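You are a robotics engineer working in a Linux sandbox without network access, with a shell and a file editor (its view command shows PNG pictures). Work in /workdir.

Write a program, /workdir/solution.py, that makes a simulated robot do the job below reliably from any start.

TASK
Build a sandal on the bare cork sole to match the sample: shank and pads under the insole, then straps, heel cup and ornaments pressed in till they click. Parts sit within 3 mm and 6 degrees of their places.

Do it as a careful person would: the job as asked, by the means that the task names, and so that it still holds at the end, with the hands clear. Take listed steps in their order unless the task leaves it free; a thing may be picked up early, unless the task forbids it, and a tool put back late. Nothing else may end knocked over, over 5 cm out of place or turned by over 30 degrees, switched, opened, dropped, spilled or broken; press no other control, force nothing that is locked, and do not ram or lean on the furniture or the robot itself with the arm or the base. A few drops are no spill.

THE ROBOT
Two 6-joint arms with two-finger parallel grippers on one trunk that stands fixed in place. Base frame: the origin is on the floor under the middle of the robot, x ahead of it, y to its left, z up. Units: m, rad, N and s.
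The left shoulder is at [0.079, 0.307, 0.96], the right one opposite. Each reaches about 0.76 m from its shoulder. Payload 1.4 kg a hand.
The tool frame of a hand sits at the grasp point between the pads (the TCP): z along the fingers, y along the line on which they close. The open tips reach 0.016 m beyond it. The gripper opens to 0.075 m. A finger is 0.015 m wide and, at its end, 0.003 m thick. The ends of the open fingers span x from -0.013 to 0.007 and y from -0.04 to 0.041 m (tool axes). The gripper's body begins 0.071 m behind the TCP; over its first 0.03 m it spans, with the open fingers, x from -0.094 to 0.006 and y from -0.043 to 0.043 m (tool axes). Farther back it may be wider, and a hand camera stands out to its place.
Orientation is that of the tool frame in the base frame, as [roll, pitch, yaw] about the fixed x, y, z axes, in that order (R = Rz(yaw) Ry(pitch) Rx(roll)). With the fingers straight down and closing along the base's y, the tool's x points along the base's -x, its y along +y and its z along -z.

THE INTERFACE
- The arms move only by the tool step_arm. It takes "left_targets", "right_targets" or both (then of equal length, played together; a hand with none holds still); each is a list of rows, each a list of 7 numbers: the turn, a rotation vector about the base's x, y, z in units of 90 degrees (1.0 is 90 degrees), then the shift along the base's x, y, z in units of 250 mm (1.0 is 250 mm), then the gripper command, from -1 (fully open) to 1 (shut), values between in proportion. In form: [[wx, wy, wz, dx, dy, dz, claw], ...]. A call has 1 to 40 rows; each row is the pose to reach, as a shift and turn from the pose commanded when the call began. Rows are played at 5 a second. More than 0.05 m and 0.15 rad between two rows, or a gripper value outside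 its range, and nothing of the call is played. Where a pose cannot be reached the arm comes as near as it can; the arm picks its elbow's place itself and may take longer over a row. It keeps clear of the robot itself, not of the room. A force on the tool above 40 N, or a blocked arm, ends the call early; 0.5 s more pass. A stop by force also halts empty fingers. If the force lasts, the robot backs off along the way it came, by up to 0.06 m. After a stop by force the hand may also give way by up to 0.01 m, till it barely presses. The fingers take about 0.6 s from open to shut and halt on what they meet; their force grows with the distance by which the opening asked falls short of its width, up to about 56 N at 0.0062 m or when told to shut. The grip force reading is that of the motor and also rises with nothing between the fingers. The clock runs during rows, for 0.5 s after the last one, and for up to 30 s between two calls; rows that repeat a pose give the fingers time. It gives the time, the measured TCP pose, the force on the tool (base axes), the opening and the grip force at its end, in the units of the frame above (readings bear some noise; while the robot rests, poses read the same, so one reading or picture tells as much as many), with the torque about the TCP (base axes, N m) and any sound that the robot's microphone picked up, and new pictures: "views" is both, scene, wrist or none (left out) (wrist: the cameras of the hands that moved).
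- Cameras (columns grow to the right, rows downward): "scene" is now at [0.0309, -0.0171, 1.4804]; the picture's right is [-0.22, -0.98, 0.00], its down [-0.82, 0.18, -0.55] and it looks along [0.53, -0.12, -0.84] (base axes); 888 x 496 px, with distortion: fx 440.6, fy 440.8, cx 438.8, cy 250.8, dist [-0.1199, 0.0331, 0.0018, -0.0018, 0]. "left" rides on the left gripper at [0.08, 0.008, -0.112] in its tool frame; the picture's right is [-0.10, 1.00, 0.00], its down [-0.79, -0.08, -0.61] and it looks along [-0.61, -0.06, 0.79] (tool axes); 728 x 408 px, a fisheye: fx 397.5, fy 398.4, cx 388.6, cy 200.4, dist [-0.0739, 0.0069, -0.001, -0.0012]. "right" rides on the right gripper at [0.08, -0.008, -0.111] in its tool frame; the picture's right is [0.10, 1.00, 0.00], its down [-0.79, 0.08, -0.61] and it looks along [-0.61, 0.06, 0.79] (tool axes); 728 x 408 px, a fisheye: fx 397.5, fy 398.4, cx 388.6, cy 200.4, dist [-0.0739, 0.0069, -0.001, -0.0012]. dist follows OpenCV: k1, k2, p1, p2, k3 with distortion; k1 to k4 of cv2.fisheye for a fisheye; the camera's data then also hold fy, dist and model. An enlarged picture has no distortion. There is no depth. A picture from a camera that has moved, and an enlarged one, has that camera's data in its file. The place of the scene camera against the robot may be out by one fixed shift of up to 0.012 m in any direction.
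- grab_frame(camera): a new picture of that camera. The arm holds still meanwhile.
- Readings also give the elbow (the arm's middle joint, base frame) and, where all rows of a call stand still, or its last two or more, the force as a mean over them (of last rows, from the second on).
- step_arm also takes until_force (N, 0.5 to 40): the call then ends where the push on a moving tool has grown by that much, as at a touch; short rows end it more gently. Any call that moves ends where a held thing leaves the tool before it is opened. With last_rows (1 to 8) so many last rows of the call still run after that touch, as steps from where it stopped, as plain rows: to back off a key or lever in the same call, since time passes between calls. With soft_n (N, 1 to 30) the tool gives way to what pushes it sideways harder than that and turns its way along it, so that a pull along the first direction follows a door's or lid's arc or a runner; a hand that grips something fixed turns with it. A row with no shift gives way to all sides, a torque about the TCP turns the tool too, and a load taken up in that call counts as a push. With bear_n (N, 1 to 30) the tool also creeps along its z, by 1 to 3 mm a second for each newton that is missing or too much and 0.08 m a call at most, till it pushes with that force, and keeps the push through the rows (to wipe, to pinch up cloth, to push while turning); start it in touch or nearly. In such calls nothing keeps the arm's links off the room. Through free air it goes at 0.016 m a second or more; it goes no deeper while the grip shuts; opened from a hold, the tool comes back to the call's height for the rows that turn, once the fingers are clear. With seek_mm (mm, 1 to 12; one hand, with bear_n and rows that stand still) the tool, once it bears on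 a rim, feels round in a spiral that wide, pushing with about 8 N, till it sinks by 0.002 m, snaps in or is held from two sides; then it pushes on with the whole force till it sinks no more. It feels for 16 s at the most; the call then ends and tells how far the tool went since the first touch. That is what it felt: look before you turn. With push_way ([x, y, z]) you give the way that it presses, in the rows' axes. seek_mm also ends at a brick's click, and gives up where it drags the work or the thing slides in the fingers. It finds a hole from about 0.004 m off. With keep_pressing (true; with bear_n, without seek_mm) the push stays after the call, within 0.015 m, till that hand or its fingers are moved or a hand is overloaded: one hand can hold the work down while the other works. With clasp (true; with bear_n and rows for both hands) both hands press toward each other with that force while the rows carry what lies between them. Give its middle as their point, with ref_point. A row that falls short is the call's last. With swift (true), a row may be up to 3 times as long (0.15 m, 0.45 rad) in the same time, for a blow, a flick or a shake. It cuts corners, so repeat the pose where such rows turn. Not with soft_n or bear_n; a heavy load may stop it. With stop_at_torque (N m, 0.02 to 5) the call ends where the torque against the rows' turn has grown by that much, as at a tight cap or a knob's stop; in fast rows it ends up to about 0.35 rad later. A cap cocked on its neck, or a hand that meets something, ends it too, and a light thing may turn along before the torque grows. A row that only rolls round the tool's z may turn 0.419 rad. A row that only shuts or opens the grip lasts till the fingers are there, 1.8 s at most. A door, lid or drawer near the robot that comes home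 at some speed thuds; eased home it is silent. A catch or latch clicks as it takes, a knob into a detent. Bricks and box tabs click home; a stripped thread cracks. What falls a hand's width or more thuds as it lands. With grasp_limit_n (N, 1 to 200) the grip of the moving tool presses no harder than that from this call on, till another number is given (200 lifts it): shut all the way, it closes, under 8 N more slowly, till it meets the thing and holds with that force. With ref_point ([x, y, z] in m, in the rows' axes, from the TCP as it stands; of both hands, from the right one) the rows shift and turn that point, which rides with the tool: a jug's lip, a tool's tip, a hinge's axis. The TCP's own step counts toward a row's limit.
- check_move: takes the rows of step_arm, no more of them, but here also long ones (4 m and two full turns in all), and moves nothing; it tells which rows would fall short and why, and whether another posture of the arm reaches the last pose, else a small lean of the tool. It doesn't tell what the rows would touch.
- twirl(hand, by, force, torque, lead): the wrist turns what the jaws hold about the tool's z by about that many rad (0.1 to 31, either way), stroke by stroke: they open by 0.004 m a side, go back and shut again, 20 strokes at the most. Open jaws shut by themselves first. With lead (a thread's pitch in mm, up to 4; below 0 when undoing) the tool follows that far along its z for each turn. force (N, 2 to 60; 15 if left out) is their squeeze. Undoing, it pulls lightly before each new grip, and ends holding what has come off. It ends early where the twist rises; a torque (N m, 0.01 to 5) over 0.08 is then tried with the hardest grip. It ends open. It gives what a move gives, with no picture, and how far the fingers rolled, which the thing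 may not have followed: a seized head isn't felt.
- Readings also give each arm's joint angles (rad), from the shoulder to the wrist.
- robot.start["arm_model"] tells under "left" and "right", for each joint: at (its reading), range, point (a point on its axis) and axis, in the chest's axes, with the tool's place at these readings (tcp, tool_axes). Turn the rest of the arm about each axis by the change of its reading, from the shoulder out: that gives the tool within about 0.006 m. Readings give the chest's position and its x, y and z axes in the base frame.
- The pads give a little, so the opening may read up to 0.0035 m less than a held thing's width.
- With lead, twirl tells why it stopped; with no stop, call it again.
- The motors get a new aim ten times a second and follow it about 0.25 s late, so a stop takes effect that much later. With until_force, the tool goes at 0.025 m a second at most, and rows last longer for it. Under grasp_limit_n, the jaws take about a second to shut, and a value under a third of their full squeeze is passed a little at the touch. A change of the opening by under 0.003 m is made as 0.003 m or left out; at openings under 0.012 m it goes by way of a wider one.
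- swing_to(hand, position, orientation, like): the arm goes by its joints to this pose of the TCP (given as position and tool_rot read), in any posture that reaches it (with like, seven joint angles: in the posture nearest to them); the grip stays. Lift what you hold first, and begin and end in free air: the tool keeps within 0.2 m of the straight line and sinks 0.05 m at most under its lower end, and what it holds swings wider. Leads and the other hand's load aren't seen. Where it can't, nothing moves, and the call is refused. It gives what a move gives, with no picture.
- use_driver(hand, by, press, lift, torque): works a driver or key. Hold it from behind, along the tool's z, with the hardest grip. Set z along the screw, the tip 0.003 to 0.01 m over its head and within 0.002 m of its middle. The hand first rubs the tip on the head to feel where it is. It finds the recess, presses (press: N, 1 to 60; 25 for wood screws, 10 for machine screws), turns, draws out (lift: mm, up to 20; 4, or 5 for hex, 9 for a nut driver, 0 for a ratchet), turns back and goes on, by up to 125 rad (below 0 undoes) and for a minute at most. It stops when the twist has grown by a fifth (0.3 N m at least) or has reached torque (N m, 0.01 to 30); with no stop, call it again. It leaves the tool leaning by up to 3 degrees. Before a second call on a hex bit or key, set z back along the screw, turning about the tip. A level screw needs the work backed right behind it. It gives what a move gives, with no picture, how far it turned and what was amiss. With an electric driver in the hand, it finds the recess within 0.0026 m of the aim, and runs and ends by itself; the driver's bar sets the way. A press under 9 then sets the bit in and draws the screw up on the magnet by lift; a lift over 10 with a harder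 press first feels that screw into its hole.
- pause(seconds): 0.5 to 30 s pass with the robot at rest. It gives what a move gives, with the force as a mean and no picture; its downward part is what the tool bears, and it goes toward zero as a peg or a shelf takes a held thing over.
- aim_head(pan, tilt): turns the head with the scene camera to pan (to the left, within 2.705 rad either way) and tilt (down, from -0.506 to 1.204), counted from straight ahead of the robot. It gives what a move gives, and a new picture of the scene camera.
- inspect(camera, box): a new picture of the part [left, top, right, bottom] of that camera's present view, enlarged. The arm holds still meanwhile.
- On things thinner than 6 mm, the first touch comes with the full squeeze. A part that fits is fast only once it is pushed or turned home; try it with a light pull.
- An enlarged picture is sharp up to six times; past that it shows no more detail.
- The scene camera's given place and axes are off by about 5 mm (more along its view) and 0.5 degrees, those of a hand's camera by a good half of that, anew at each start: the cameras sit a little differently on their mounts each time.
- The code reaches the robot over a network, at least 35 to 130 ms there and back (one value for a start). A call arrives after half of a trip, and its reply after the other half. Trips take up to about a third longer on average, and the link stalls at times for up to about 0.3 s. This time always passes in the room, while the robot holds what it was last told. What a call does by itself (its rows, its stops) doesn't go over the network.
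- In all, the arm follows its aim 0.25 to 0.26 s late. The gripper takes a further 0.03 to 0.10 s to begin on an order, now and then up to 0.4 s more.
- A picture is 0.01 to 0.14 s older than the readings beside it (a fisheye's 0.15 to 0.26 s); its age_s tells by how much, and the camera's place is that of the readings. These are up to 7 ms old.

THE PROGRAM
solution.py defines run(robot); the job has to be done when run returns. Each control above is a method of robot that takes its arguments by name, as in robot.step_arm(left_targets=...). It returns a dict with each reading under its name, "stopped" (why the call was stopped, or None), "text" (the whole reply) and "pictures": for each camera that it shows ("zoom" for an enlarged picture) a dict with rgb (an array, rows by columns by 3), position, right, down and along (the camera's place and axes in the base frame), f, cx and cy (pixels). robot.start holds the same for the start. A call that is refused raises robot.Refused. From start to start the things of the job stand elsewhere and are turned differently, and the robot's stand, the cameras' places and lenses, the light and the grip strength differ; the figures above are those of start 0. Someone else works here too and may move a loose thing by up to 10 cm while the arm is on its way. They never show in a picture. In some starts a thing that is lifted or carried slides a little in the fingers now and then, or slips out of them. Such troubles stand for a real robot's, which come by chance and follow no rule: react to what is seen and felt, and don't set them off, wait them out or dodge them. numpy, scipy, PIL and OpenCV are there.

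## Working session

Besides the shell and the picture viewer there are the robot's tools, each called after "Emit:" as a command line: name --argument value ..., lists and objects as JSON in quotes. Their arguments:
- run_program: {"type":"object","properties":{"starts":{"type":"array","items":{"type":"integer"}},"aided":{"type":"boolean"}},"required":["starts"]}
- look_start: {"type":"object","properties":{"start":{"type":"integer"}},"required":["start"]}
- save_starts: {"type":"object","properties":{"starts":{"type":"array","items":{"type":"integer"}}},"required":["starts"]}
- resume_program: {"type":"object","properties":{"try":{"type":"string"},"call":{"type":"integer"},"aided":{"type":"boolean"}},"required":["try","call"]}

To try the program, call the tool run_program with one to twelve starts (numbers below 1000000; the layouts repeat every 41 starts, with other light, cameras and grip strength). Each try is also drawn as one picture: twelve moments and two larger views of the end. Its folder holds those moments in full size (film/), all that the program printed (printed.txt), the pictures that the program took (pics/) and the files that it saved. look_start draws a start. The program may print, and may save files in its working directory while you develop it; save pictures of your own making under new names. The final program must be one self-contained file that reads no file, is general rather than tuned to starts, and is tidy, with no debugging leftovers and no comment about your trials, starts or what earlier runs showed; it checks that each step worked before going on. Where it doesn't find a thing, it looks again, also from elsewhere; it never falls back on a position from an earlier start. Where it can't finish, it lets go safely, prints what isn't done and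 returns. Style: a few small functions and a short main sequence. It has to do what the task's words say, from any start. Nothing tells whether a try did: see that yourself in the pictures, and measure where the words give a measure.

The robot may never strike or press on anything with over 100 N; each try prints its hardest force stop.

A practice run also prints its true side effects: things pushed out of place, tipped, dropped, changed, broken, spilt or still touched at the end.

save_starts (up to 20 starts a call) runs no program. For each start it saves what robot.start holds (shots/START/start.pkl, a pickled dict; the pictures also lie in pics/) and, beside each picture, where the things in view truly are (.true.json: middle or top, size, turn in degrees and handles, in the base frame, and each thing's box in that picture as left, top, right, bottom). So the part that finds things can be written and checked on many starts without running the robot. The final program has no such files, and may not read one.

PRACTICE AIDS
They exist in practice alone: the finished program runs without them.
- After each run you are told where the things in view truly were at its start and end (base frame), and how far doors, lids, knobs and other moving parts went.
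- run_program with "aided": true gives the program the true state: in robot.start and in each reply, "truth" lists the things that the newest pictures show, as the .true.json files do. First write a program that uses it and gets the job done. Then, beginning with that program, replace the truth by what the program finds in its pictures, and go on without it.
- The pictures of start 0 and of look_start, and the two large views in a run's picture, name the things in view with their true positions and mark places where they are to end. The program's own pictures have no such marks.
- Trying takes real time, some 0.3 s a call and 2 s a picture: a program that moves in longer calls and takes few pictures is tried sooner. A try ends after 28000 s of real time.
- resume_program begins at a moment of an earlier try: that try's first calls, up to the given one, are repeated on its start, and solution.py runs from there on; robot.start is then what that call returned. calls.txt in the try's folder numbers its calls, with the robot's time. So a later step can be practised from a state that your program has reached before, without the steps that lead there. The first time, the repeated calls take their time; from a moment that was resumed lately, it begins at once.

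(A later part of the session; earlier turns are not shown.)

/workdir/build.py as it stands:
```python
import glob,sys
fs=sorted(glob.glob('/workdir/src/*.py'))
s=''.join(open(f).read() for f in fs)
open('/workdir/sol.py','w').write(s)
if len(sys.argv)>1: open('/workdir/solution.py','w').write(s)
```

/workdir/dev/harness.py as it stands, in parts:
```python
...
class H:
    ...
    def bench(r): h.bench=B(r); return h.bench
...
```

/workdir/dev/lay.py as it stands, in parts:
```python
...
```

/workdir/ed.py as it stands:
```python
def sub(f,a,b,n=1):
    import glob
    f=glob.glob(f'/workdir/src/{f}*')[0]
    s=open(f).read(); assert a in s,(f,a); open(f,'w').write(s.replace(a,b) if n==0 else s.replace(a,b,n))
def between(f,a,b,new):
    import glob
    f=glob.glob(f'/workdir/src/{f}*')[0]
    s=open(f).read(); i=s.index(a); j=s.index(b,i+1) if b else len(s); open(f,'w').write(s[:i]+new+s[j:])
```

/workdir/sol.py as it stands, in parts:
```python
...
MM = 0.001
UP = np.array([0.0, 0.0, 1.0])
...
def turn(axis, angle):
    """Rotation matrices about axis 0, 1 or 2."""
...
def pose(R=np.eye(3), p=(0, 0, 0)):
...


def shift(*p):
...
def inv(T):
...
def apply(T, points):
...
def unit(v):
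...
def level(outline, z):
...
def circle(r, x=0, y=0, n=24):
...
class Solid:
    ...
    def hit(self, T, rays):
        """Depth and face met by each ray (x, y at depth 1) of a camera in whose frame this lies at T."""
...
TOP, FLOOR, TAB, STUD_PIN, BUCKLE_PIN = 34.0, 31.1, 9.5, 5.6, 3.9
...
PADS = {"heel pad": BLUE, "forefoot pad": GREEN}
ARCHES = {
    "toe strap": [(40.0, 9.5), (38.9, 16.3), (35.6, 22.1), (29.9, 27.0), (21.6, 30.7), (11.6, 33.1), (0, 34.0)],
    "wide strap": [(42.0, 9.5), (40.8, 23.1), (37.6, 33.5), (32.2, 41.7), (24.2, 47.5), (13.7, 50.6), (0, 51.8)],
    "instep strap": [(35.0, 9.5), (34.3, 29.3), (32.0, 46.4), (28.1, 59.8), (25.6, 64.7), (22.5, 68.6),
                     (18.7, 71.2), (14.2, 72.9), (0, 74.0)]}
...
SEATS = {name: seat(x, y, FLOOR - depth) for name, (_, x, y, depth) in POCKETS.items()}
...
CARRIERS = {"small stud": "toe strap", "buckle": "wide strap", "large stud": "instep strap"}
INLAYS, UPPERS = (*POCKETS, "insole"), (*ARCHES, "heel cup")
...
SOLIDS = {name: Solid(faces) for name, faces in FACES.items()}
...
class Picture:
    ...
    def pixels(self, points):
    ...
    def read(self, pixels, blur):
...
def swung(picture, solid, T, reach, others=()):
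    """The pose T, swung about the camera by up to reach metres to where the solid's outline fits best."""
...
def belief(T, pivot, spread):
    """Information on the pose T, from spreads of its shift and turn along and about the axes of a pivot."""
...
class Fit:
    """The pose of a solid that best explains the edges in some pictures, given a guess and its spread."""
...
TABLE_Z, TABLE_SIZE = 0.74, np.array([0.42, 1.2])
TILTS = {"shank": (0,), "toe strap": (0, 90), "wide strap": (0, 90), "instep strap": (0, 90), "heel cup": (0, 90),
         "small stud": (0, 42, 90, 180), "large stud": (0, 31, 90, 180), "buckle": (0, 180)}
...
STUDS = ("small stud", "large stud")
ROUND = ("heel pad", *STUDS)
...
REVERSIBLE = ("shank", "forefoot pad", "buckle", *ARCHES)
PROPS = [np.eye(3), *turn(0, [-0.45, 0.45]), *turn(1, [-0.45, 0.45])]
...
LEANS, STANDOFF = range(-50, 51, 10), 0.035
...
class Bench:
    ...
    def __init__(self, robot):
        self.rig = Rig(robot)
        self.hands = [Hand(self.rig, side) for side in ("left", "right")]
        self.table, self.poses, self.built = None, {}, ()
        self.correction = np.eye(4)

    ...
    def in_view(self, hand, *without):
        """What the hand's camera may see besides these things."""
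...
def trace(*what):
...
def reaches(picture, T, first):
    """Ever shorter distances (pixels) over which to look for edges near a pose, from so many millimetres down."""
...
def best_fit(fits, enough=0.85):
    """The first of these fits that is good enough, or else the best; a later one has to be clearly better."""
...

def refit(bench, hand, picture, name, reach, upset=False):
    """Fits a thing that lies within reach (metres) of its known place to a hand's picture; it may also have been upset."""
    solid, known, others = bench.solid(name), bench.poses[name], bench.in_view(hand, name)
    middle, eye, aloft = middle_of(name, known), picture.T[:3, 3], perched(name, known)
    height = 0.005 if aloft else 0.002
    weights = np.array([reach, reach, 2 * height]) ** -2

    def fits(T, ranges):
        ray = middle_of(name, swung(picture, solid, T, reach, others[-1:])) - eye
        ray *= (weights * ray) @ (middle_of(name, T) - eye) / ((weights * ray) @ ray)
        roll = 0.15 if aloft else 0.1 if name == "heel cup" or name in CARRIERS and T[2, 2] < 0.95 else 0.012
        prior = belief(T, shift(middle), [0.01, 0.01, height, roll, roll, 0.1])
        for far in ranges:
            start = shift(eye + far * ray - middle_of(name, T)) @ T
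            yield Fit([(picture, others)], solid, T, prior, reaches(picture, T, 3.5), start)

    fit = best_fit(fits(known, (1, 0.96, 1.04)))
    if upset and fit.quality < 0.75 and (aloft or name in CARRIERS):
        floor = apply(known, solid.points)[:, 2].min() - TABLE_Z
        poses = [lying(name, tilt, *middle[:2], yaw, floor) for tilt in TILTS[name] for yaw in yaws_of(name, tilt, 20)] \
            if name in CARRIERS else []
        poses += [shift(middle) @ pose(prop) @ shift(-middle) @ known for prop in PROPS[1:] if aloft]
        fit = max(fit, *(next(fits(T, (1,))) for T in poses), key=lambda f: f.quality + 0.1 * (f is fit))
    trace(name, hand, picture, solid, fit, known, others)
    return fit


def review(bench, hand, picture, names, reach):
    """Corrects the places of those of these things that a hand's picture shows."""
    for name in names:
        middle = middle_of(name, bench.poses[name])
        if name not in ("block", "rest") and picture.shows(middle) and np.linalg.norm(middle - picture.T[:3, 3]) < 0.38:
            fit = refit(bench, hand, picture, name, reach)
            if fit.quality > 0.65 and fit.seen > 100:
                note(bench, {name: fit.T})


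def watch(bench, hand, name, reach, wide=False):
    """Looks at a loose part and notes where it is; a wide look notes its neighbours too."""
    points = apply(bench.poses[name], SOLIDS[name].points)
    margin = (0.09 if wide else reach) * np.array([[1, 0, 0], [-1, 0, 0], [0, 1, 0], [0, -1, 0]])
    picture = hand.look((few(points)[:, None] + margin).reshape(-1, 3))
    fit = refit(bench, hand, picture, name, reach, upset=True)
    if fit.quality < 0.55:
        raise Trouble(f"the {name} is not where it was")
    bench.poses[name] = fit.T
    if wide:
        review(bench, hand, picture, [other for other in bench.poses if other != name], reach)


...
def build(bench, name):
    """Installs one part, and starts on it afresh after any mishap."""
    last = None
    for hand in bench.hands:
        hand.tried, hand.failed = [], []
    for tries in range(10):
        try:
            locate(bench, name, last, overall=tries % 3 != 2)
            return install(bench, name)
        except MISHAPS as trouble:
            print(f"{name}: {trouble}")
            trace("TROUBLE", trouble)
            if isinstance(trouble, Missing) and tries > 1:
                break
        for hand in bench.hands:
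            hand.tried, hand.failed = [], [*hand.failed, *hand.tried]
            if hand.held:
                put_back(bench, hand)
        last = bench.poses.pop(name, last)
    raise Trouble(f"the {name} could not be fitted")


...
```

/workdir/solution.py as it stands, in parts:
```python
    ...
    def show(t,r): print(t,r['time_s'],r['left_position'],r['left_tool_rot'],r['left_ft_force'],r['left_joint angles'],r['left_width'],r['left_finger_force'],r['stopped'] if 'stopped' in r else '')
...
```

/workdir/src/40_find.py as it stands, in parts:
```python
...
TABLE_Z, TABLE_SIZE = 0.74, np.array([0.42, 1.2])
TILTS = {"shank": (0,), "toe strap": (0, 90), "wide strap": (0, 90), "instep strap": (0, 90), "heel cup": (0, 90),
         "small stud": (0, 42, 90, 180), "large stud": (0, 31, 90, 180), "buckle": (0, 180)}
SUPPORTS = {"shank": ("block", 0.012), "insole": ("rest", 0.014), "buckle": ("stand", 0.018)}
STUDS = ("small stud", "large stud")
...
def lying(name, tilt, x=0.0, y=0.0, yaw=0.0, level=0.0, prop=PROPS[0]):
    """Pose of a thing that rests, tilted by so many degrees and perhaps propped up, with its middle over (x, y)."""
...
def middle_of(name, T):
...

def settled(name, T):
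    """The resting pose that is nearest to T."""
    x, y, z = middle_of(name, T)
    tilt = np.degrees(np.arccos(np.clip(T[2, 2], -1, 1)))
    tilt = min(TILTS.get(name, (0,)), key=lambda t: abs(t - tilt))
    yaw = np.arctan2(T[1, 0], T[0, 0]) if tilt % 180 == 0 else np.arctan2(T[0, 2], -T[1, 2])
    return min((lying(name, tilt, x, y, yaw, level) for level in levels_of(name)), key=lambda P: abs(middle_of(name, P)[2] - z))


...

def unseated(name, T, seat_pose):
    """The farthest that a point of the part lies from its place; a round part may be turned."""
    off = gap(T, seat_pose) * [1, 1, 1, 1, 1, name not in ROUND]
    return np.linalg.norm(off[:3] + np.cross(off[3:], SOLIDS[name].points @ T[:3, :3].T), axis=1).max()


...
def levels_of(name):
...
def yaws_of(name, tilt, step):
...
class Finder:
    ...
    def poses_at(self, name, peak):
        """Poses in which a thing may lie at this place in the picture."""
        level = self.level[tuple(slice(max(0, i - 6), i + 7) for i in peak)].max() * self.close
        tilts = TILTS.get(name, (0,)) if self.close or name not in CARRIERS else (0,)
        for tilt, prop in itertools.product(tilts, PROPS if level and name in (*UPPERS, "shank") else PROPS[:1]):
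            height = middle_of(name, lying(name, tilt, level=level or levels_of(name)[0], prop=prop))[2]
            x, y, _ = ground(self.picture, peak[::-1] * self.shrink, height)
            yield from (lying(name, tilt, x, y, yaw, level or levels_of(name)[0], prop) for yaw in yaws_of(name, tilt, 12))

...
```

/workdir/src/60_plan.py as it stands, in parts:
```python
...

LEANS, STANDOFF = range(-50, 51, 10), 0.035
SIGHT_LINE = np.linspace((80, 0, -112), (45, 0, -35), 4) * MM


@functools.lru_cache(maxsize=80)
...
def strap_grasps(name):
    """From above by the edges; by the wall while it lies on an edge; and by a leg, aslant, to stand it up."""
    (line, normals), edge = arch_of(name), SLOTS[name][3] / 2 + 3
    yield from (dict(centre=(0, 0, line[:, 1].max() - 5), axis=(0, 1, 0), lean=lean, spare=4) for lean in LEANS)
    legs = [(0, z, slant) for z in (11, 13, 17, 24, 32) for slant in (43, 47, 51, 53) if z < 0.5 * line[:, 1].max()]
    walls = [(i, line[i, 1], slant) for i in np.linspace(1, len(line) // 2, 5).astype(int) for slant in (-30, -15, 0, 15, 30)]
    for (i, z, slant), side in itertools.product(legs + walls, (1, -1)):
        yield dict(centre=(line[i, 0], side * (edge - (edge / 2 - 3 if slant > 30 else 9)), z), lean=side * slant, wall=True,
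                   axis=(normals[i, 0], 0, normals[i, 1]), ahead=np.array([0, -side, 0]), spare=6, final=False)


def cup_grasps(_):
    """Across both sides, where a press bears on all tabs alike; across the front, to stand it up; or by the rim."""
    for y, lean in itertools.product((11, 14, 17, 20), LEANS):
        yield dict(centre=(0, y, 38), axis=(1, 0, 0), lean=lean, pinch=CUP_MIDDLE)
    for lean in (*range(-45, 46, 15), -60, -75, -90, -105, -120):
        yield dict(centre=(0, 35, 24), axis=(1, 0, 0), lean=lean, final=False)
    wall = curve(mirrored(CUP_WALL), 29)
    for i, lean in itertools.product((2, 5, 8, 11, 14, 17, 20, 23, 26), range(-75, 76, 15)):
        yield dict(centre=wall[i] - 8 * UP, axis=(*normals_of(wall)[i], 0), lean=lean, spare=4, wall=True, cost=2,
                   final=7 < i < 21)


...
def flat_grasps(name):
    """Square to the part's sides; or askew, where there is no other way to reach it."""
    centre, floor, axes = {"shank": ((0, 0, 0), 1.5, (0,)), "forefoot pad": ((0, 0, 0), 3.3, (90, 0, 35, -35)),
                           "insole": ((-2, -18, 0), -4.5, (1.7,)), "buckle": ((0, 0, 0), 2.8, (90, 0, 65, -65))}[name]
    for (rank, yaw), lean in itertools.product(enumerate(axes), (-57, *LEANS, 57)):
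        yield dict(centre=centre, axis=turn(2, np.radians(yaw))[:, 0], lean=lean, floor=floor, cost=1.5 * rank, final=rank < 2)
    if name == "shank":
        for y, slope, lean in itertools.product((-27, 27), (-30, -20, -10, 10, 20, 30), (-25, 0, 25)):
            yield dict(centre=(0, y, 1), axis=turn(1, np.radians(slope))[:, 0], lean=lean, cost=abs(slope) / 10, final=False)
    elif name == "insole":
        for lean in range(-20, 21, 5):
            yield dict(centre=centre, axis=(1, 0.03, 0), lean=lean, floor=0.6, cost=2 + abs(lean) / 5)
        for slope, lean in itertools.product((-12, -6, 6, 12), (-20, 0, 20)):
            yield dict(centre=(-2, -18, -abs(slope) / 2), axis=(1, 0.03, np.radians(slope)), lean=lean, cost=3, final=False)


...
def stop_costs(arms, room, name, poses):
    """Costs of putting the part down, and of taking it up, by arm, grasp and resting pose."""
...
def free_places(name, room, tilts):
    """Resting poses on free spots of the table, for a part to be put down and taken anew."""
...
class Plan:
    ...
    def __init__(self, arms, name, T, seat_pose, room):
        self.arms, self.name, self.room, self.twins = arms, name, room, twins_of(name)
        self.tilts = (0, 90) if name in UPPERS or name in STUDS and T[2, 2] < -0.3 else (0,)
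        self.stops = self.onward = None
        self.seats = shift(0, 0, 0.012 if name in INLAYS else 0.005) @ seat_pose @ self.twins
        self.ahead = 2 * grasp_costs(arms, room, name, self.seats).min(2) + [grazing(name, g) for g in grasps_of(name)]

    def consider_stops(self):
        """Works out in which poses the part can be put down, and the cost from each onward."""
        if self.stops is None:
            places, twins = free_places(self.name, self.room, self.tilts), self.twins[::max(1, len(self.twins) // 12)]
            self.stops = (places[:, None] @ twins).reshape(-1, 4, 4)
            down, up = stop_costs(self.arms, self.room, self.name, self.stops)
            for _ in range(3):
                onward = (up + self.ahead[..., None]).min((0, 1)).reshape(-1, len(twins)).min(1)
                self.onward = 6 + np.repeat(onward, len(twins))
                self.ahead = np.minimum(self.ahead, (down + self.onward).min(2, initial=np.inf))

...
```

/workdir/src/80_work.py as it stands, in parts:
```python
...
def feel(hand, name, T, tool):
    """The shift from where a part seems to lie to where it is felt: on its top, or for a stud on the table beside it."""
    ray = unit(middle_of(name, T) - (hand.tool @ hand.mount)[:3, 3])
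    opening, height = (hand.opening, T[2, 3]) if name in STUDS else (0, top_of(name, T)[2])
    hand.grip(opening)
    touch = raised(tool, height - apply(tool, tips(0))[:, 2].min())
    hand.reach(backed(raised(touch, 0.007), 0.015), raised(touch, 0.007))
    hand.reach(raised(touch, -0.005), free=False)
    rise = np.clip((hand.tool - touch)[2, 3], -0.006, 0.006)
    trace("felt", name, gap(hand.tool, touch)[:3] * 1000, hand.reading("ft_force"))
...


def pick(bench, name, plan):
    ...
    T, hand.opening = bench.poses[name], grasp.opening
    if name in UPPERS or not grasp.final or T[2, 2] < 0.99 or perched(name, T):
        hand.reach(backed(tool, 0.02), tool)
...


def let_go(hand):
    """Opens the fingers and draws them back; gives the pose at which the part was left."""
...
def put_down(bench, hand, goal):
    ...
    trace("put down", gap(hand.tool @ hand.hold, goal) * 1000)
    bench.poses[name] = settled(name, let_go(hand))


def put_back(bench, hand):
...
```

```bash
cd /workdir; cat > /tmp/a.py <<'E'
import sys; sys.path[:0]=['/workdir','/workdir/dev']
from sol import *
np.set_printoptions(precision=2,suppress=True,linewidth=200)
rng=np.random.default_rng(0)
for name in SEATS:
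    s=SOLIDS[name]; 
    V=C=0
    for m,loops in s.faces:
        l=loops[0]*MM
        for i in range(1,len(l)-1):
            v=np.dot(l[0],np.cross(l[i],l[i+1]))/6; V+=v; C=C+v*(l[0]+l[i]+l[i+1])/4
    C=C/V; P=s.points-C
    d=unit(rng.normal(size=(1500,3)))
    for k in range(900):
        step=0.03 if k<600 else .004
        i=(d@P.T).argmax(1); g=P[i]-d*(P[i]*d).sum(1)[:,None]; d=unit(d-step*unit(g))
    up=-d
    if name in ROUND: up=np.c_[0*up[:,0],np.hypot(up[:,0],up[:,1]),up[:,2]]
    up[:,0]=abs(up[:,0])
    if name in REVERSIBLE: up[:,1]=abs(up[:,1])
    out=[]
    while len(up):
        c=(up@up.T>.985); k=c.sum(1).argmax(); u=unit(up[c[k]].mean(0)); out.append(f'{u} {c[k].sum()/15:.0f}% h{-(P@u).min()*1e3:.0f}'); up=up[~c[k]]
    print(name,'com',(C*1e3).round(1),'mid',(s.middle*1e3).round(1),*out[:8],sep=' | ')
E
python3 /tmp/a.py
```

```text
shank | com | [0. 0. 3.] | mid | [0. 0. 3.] | [ 0.  0. -1.] 37% h3 | [0. 0. 1.] 36% h3 | [ 1.  0. -0.] 25% h7 | [ 0.55  0.   -0.84] 1% h6 | [0.89 0.   0.46] 0% h8 | [0. 1. 0.] 0% h45 | [0.99 0.   0.11] 0% h7 | [0.68 0.   0.73] 0% h7
heel pad | com | [-0.   0.   4.5] | mid | [0.  0.  4.5] | [ 0.  0. -1.] 42% h5 | [0. 0. 1.] 38% h5 | [0. 1. 0.] 20% h18
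forefoot pad | com | [0.  0.  4.5] | mid | [0.  0.  4.5] | [0. 0. 1.] 42% h5 | [ 0.  0. -1.] 40% h5 | [0. 1. 0.] 15% h15 | [ 0.98  0.19 -0.  ] 2% h26 | [ 1.  0. -0.] 1% h26
insole | com | [-0.2  4.8  2. ] | mid | [ 0.  -0.4  2. ] | [ 0. -0.  1.] 48% h2 | [ 0. -0. -1.] 47% h2 | [0.99 0.1  0.  ] 4% h37
toe strap | com | [-0.  -0.  24.4] | mid | [ 0.   0.  17.7] | [ 0.  1. -0.] 63% h9 | [ 0.04  0.   -1.  ] 32% h11 | [0. 0. 1.] 5% h25
wide strap | com | [ 0.  -0.  34.4] | mid | [ 0.   0.  26.6] | [ 0.  1. -0.] 54% h17 | [ 0.04  0.   -1.  ] 37% h19 | [0. 0. 1.] 9% h34
instep strap | com | [ 0.   0.  45.7] | mid | [ 0.   0.  37.7] | [ 0.  1. -0.] 69% h13 | [ 0.94  0.   -0.33] 15% h33 | [ 0.01  0.   -1.  ] 10% h30 | [0. 0. 1.] 4% h46 | [ 0.74  0.   -0.67] 1% h34
heel cup | com | [ 0.  15.8 28.3] | mid | [-0.  22.8 28.6] | [ 0.1   0.99 -0.01] 54% h18 | [ 0.   -0.53 -0.85] 35% h20 | [0. 0. 1.] 10% h28
small stud | com | [0.  0.  8.6] | mid | [0.  0.  7.2] | [ 0.  1. -0.] 36% h7 | [0.   0.69 0.73] 30% h7 | [ 0.    0.64 -0.77] 27% h6 | [ 0.    0.4  -0.92] 6% h6 | [ 0.  0. -1.] 2% h6 | [0. 0. 1.] 0% h9
buckle | com | [0.  0.  4.1] | mid | [0. 0. 3.] | [ 0.03  0.   -1.  ] 52% h3 | [0. 0. 1.] 48% h5
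large stud | com | [-0.   0.   8.7] | mid | [0.  0.  7.2] | [ 0.  0. -1.] 42% h6 | [0.   0.53 0.85] 36% h8 | [ 0.  1. -0.] 22% h11 | [0. 0. 1.] 1% h9
```

```bash
cd /workdir; cat > /tmp/e.py <<'E'
import sys; sys.path.insert(0,'/workdir')
from ed import *
between('40','TILTS = {','SUPPORTS =','''TILTS = {**dict.fromkeys(PADS, (0, 90)), **dict.fromkeys(ARCHES, (90, 0, 180)), "heel cup": (90, 0, -148),
         "small stud": (0, 43, 90, 140, 180), "large stud": (0, 32, 90, 180), "buckle": (0, 180)}
''')
between('40','def settled(','def unseated(','''def lowest(name, T):
    """Height of a thing's lowest point over the table."""
    return apply(T, SOLIDS[name].points)[:, 2].min() - TABLE_Z


def tilt_of(T):
    return np.degrees(np.arccos(np.clip(T[2, 2], -1, 1)))


def settled(name, T):
    """The resting pose that is nearest to T."""
    x, y, _ = middle_of(name, T)
    tilt = -tilt_of(T) if name == "heel cup" and T[2, 1] < 0 else tilt_of(T)
    tilt = min(TILTS.get(name, (0,)), key=lambda t: abs(t - tilt))
    yaw = np.arctan2(T[0, 2], -T[1, 2]) if 0 < tilt < 180 else np.arctan2(T[1, 0], T[0, 0])
    return lying(name, tilt, x, y, yaw, min(levels_of(name), key=lambda level: abs(level - lowest(name, T))))


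def perched(name, T):
    """Whether a part lies on or against another thing."""
    rest = settled(name, T)
    heights = np.sort(apply(np.array([T, rest]), SOLIDS[name].points)[..., 2])
    return name in SEATS and (np.abs(heights[0] - heights[1]).max() > 0.007 or abs(tilt_of(T) - tilt_of(rest)) > 12)


''')
between('40','        tilts = TILTS.get(name, (0,)) if self.close','            height = middle_of','''        tilts = TILTS.get(name, (0,))[:None if self.close else 1 + (name in UPPERS)]
        for tilt, prop in itertools.product(tilts, PROPS if level and name in SEATS and name not in STUDS else PROPS[:1]):
''')
# refit
between('70','def refit(','def review(','''def unevenness(picture, name, T, others):
    """How much the brightness varies where the flat underside of a stud would show."""
    radius, view = SOLIDS[name].high[0] / MM, inv(picture.T)
    points = apply(T, np.concatenate([level(circle(share * radius, n=40), STUD_PIN) for share in (0.5, 0.62, 0.74, 0.86)]) * MM)
    local = apply(view, points)
    depths = [solid.hit(view @ place, local[:, :2] / local[:, 2:])[0] for solid, place in [(SOLIDS[name], T), *others]]
    shown = np.min(depths, 0) > local[:, 2] - 0.3 * MM
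    return np.ptp(np.percentile(picture.read(picture.pixels(points[None, shown]), 0.8)[..., 0], (10, 90))) if shown.any() else 1


def refit(bench, hand, picture, name, reach, doubt=0.0):
    """Fits a thing that lies within reach (metres) of its known place to a hand's picture.
    Where the fit is worse than doubt, the thing may have come to lean on another or fallen over."""
    solid, known, others = bench.solid(name), bench.poses[name], bench.in_view(hand, name)
    middle, eye = middle_of(name, known), picture.T[:3, 3]

    def fitted(T, far=1.0, aloft=False):
        height = 0.005 if aloft else 0.002
        roll = 0.15 if aloft else 0.1 if name == "heel cup" or name not in ARCHES and T[2, 2] < 0.95 or T[2, 2] < -0.5 else 0.012
        weights, own = np.array([reach, reach, 2 * height]) ** -2, middle_of(name, T)
        ray = middle_of(name, swung(picture, solid, T, reach, others[-1:])) - eye
        start = shift(eye + far * ray * ((weights * ray) @ (own - eye)) / ((weights * ray) @ ray) - own) @ T
        prior = belief(T, shift(own), [0.01, 0.01, height, roll, roll, 0.1])
        return Fit([(picture, others)], solid, T, prior, reaches(picture, T, 3.5), start)

    fit = best_fit(fitted(known, far, perched(name, known)) for far in (1, 0.96, 1.04))
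    if fit.quality < doubt:
        floors = {0.0, round(max(0, lowest(name, known)), 2)}
        tilted = [fitted(shift(middle) @ pose(prop) @ shift(-middle) @ known, far, True) for prop in PROPS for far in (1, 1.05)]
        fallen = [fitted(lying(name, tilt, *middle[:2], yaw, floor), 1, floor > 0) for floor in floors if name in CARRIERS
                  for tilt in TILTS[name] for yaw in yaws_of(name, tilt, 30)]
        fit = max(fit, *tilted, *fallen, key=lambda f: f.quality + 0.08 * (f is fit) - 0.04 * (f in tilted))
    if doubt and name in STUDS:
        ways = [fit, fitted(fit.T @ pose(turn(0, np.pi), [0, 0, 16.2 * MM]), 1, perched(name, fit.T))]
        dome, pin = sorted(ways, key=lambda f: f.T[:3, 2] @ (middle - eye))
        trace("evenness", dome.quality, pin.quality, unevenness(picture, name, pin.T, others[-1:]) * 100)
        fit = pin if pin.quality - dome.quality > (0.12 if unevenness(picture, name, pin.T, others[-1:]) > 0.09 else -0.12) else dome
    trace(name, hand, picture, solid, fit, known, others)
    return fit


''')
sub('70','refit(bench, hand, picture, name, reach, upset=True)','refit(bench, hand, picture, name, reach, 0.88 if name in bench.strayed else 0.65)')
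sub('70','self.table, self.poses, self.built = None, {}, ()','self.table, self.poses, self.built, self.strayed = None, {}, (), set()')
sub('90','''        last = bench.poses.pop(name, last)
''','''        last = bench.poses.pop(name, last)
        bench.strayed.add(name)
''')
# stops
sub('60','''LEANS, STANDOFF = range(-50, 51, 10), 0.035
''','''LEANS, STANDOFF = range(-50, 51, 10), 0.035
STOP_TILTS = {**dict.fromkeys(UPPERS, (0, 90)), **{name: TILTS[name][1:2] for name in STUDS}}
HALF_TURNS = {"heel cup": (120,), "buckle": (75,), **dict.fromkeys(STUDS, (90,))}
''')
sub('60','''        self.tilts = (0, 90) if name in UPPERS or name in STUDS and T[2, 2] < -0.3 else (0,)
''','''        self.half_turns = HALF_TURNS.get(name, ()) if T[2, 2] < -0.3 else ()
''')
between('60','            places, twins = free_places','            for _ in range(3):','''            places = free_places(self.name, self.room, STOP_TILTS.get(self.name, (0,)) + self.half_turns)
            twins = self.twins[::12 if self.name in STUDS else 2 if self.name in ROUND else 1]
            self.stops = (places[:, None] @ twins).reshape(-1, 4, 4)
            down, up = stop_costs(self.arms, self.room, self.name, self.stops)
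            if self.half_turns:
                rests = np.array([settled(self.name, T) @ twins for T in places]).reshape(-1, 4, 4)
                up = stop_costs(self.arms, self.room, self.name, rests)[1]
''')
# grasps
sub('60','for slant in (-30, -15, 0, 15, 30)]','for slant in range(-45, 46, 15)]')
sub('60','''    legs = [(0, z, slant) for z in (11, 13, 17, 24, 32) for slant in (43, 47, 51, 53) if z < 0.5 * line[:, 1].max()]
''','''    legs = [(0, z, slant) for z in (11, 13, 17, 24, 32) for slant in (-45, 43, 47, 51, 53) if z < 0.5 * line[:, 1].max()]
''')
sub('60','''for lean in (*range(-45, 46, 15), -60, -75, -90, -105, -120):''','''for lean in range(-180, 46, 15):''')
sub('60','''        yield dict(centre=centre, axis=turn(2, np.radians(yaw))[:, 0], lean=lean, floor=floor, cost=1.5 * rank, final=rank < 2)
''','''        yield dict(centre=centre, axis=turn(2, np.radians(yaw))[:, 0], lean=lean, cost=1.5 * rank, final=rank < 2,
                   floor=0.3 if name == "buckle" and rank else floor)
''')
sub('60','''    elif name == "insole":
''','''    elif name == "buckle":
        for lean, corner in itertools.product(range(-180, 180, 15), (-4, 0, 4)):
            yield dict(centre=turn(0, np.radians(lean)) @ (0, corner, 1.5) + UP, axis=(1, 0, 0), lean=lean, cost=2, final=False)
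    elif name == "insole":
''')
sub('80','''(hand.opening, T[2, 3]) if name in STUDS''','''(hand.opening, TABLE_Z + lowest(name, T)) if name in STUDS''')
sub('80','''    if name in UPPERS or not grasp.final or T[2, 2] < 0.99 or perched(name, T):''','''    if name in UPPERS or perched(name, T) or name not in STUDS and T[2, 2] < 0.99:''')
sub('80','''    bench.poses[name] = settled(name, let_go(hand))
''','''    bench.poses[name] = settled(name, let_go(hand))
    bench.strayed |= {name} & set(CARRIERS)
''')
E
python3 /tmp/e.py; python3 build.py; cat dev/tp.py; grep -n "TILTS" src/*.py | cut -c1-140
```

```text
from lay import *
class A(Arm):
    failed=()
    def __init__(s,side): super().__init__(side); s.joints=TUCKED.copy()
ARMS=[A('left'),A('right')]
ORDER=['shank','heel pad','forefoot pad','insole','toe strap','wide strap','instep strap','heel cup','small stud','buckle','large stud']
def full(s):
    P=layout(s); m=np.array([middle_of(n,T) for n,T in P.items()]); far=max(m[:,0].max()+.055,.6); y=(m[:,1].min()+m[:,1].max())/2
    far=max(far,P['sole'][0,3]+.2)
    for k in('block','rest','stand'):
        if k in P: P[k]=shift(0,0,-.002)@P[k]
    return np.array([[far-.42,y-.6],[far,y+.6]]),P
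def desc(a,g,T): 
    z=(T@g.T)[:3,2]; return f"{a.side[0]}{np.degrees(np.arccos(-z[2])):.0f}"
if __name__=='__main__':
  for s in map(int,sys.argv[1:]):
    tab,P=full(s); built=(); out=[]; t=time.time()
    for n in ORDER:
        if n in P:
            things=lambda:[(sandal(built) if k=='sole' else SOLIDS[k],T) for k,T in P.items() if k!=n]
            room=Room(tab,things()); seat=P['sole']@SEATS[n]
            plan=Plan(ARMS,n,P[n],seat,room); txt=''; T=P[n]
            try:
              for k in range(5):
                a,g,tool=plan.choose(T,room,0); grip=g.T; Tt=tool@inv(g.T)
                goal,done=plan.goal(a,g,grip)
                txt+=(' ' if k==0 else ',')+desc(a,g,Tt)+'>'+desc(a,g,goal)[1:]; T=settled(n,goal)
                if done: break
              else: txt+=' LOOP'
            except Trouble as e: txt+=' FAIL '+str(e)[:8]
            out.append(n[:4]+txt); del P[n]
        built+=(n,)
    print(s,round(time.time()-t),'s',' | '.join(out),flush=True)
src/40_find.py:6:TILTS = {**dict.fromkeys(PADS, (0, 90)), **dict.fromkeys(ARCHES, (90, 0, 180)), "heel cup": (90, 0, -148),
src/40_find.py:47:    tilt = min(TILTS.get(name, (0,)), key=lambda t: abs(t - tilt))
src/40_find.py:160:        tilts = TILTS.get(name, (0,))[:None if self.close else 1 + (name in UPPERS)]
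src/60_plan.py:6:STOP_TILTS = {**dict.fromkeys(UPPERS, (0, 90)), **{name: TILTS[name][1:2] for name in STUDS}}
src/60_plan.py:254:            places = free_places(self.name, self.room, STOP_TILTS.get(self.name, (0,)) + self.half_turns)
src/70_bench.py:219:                  for tilt in TILTS[name] for yaw in yaws_of(name, tilt, 30)]
```

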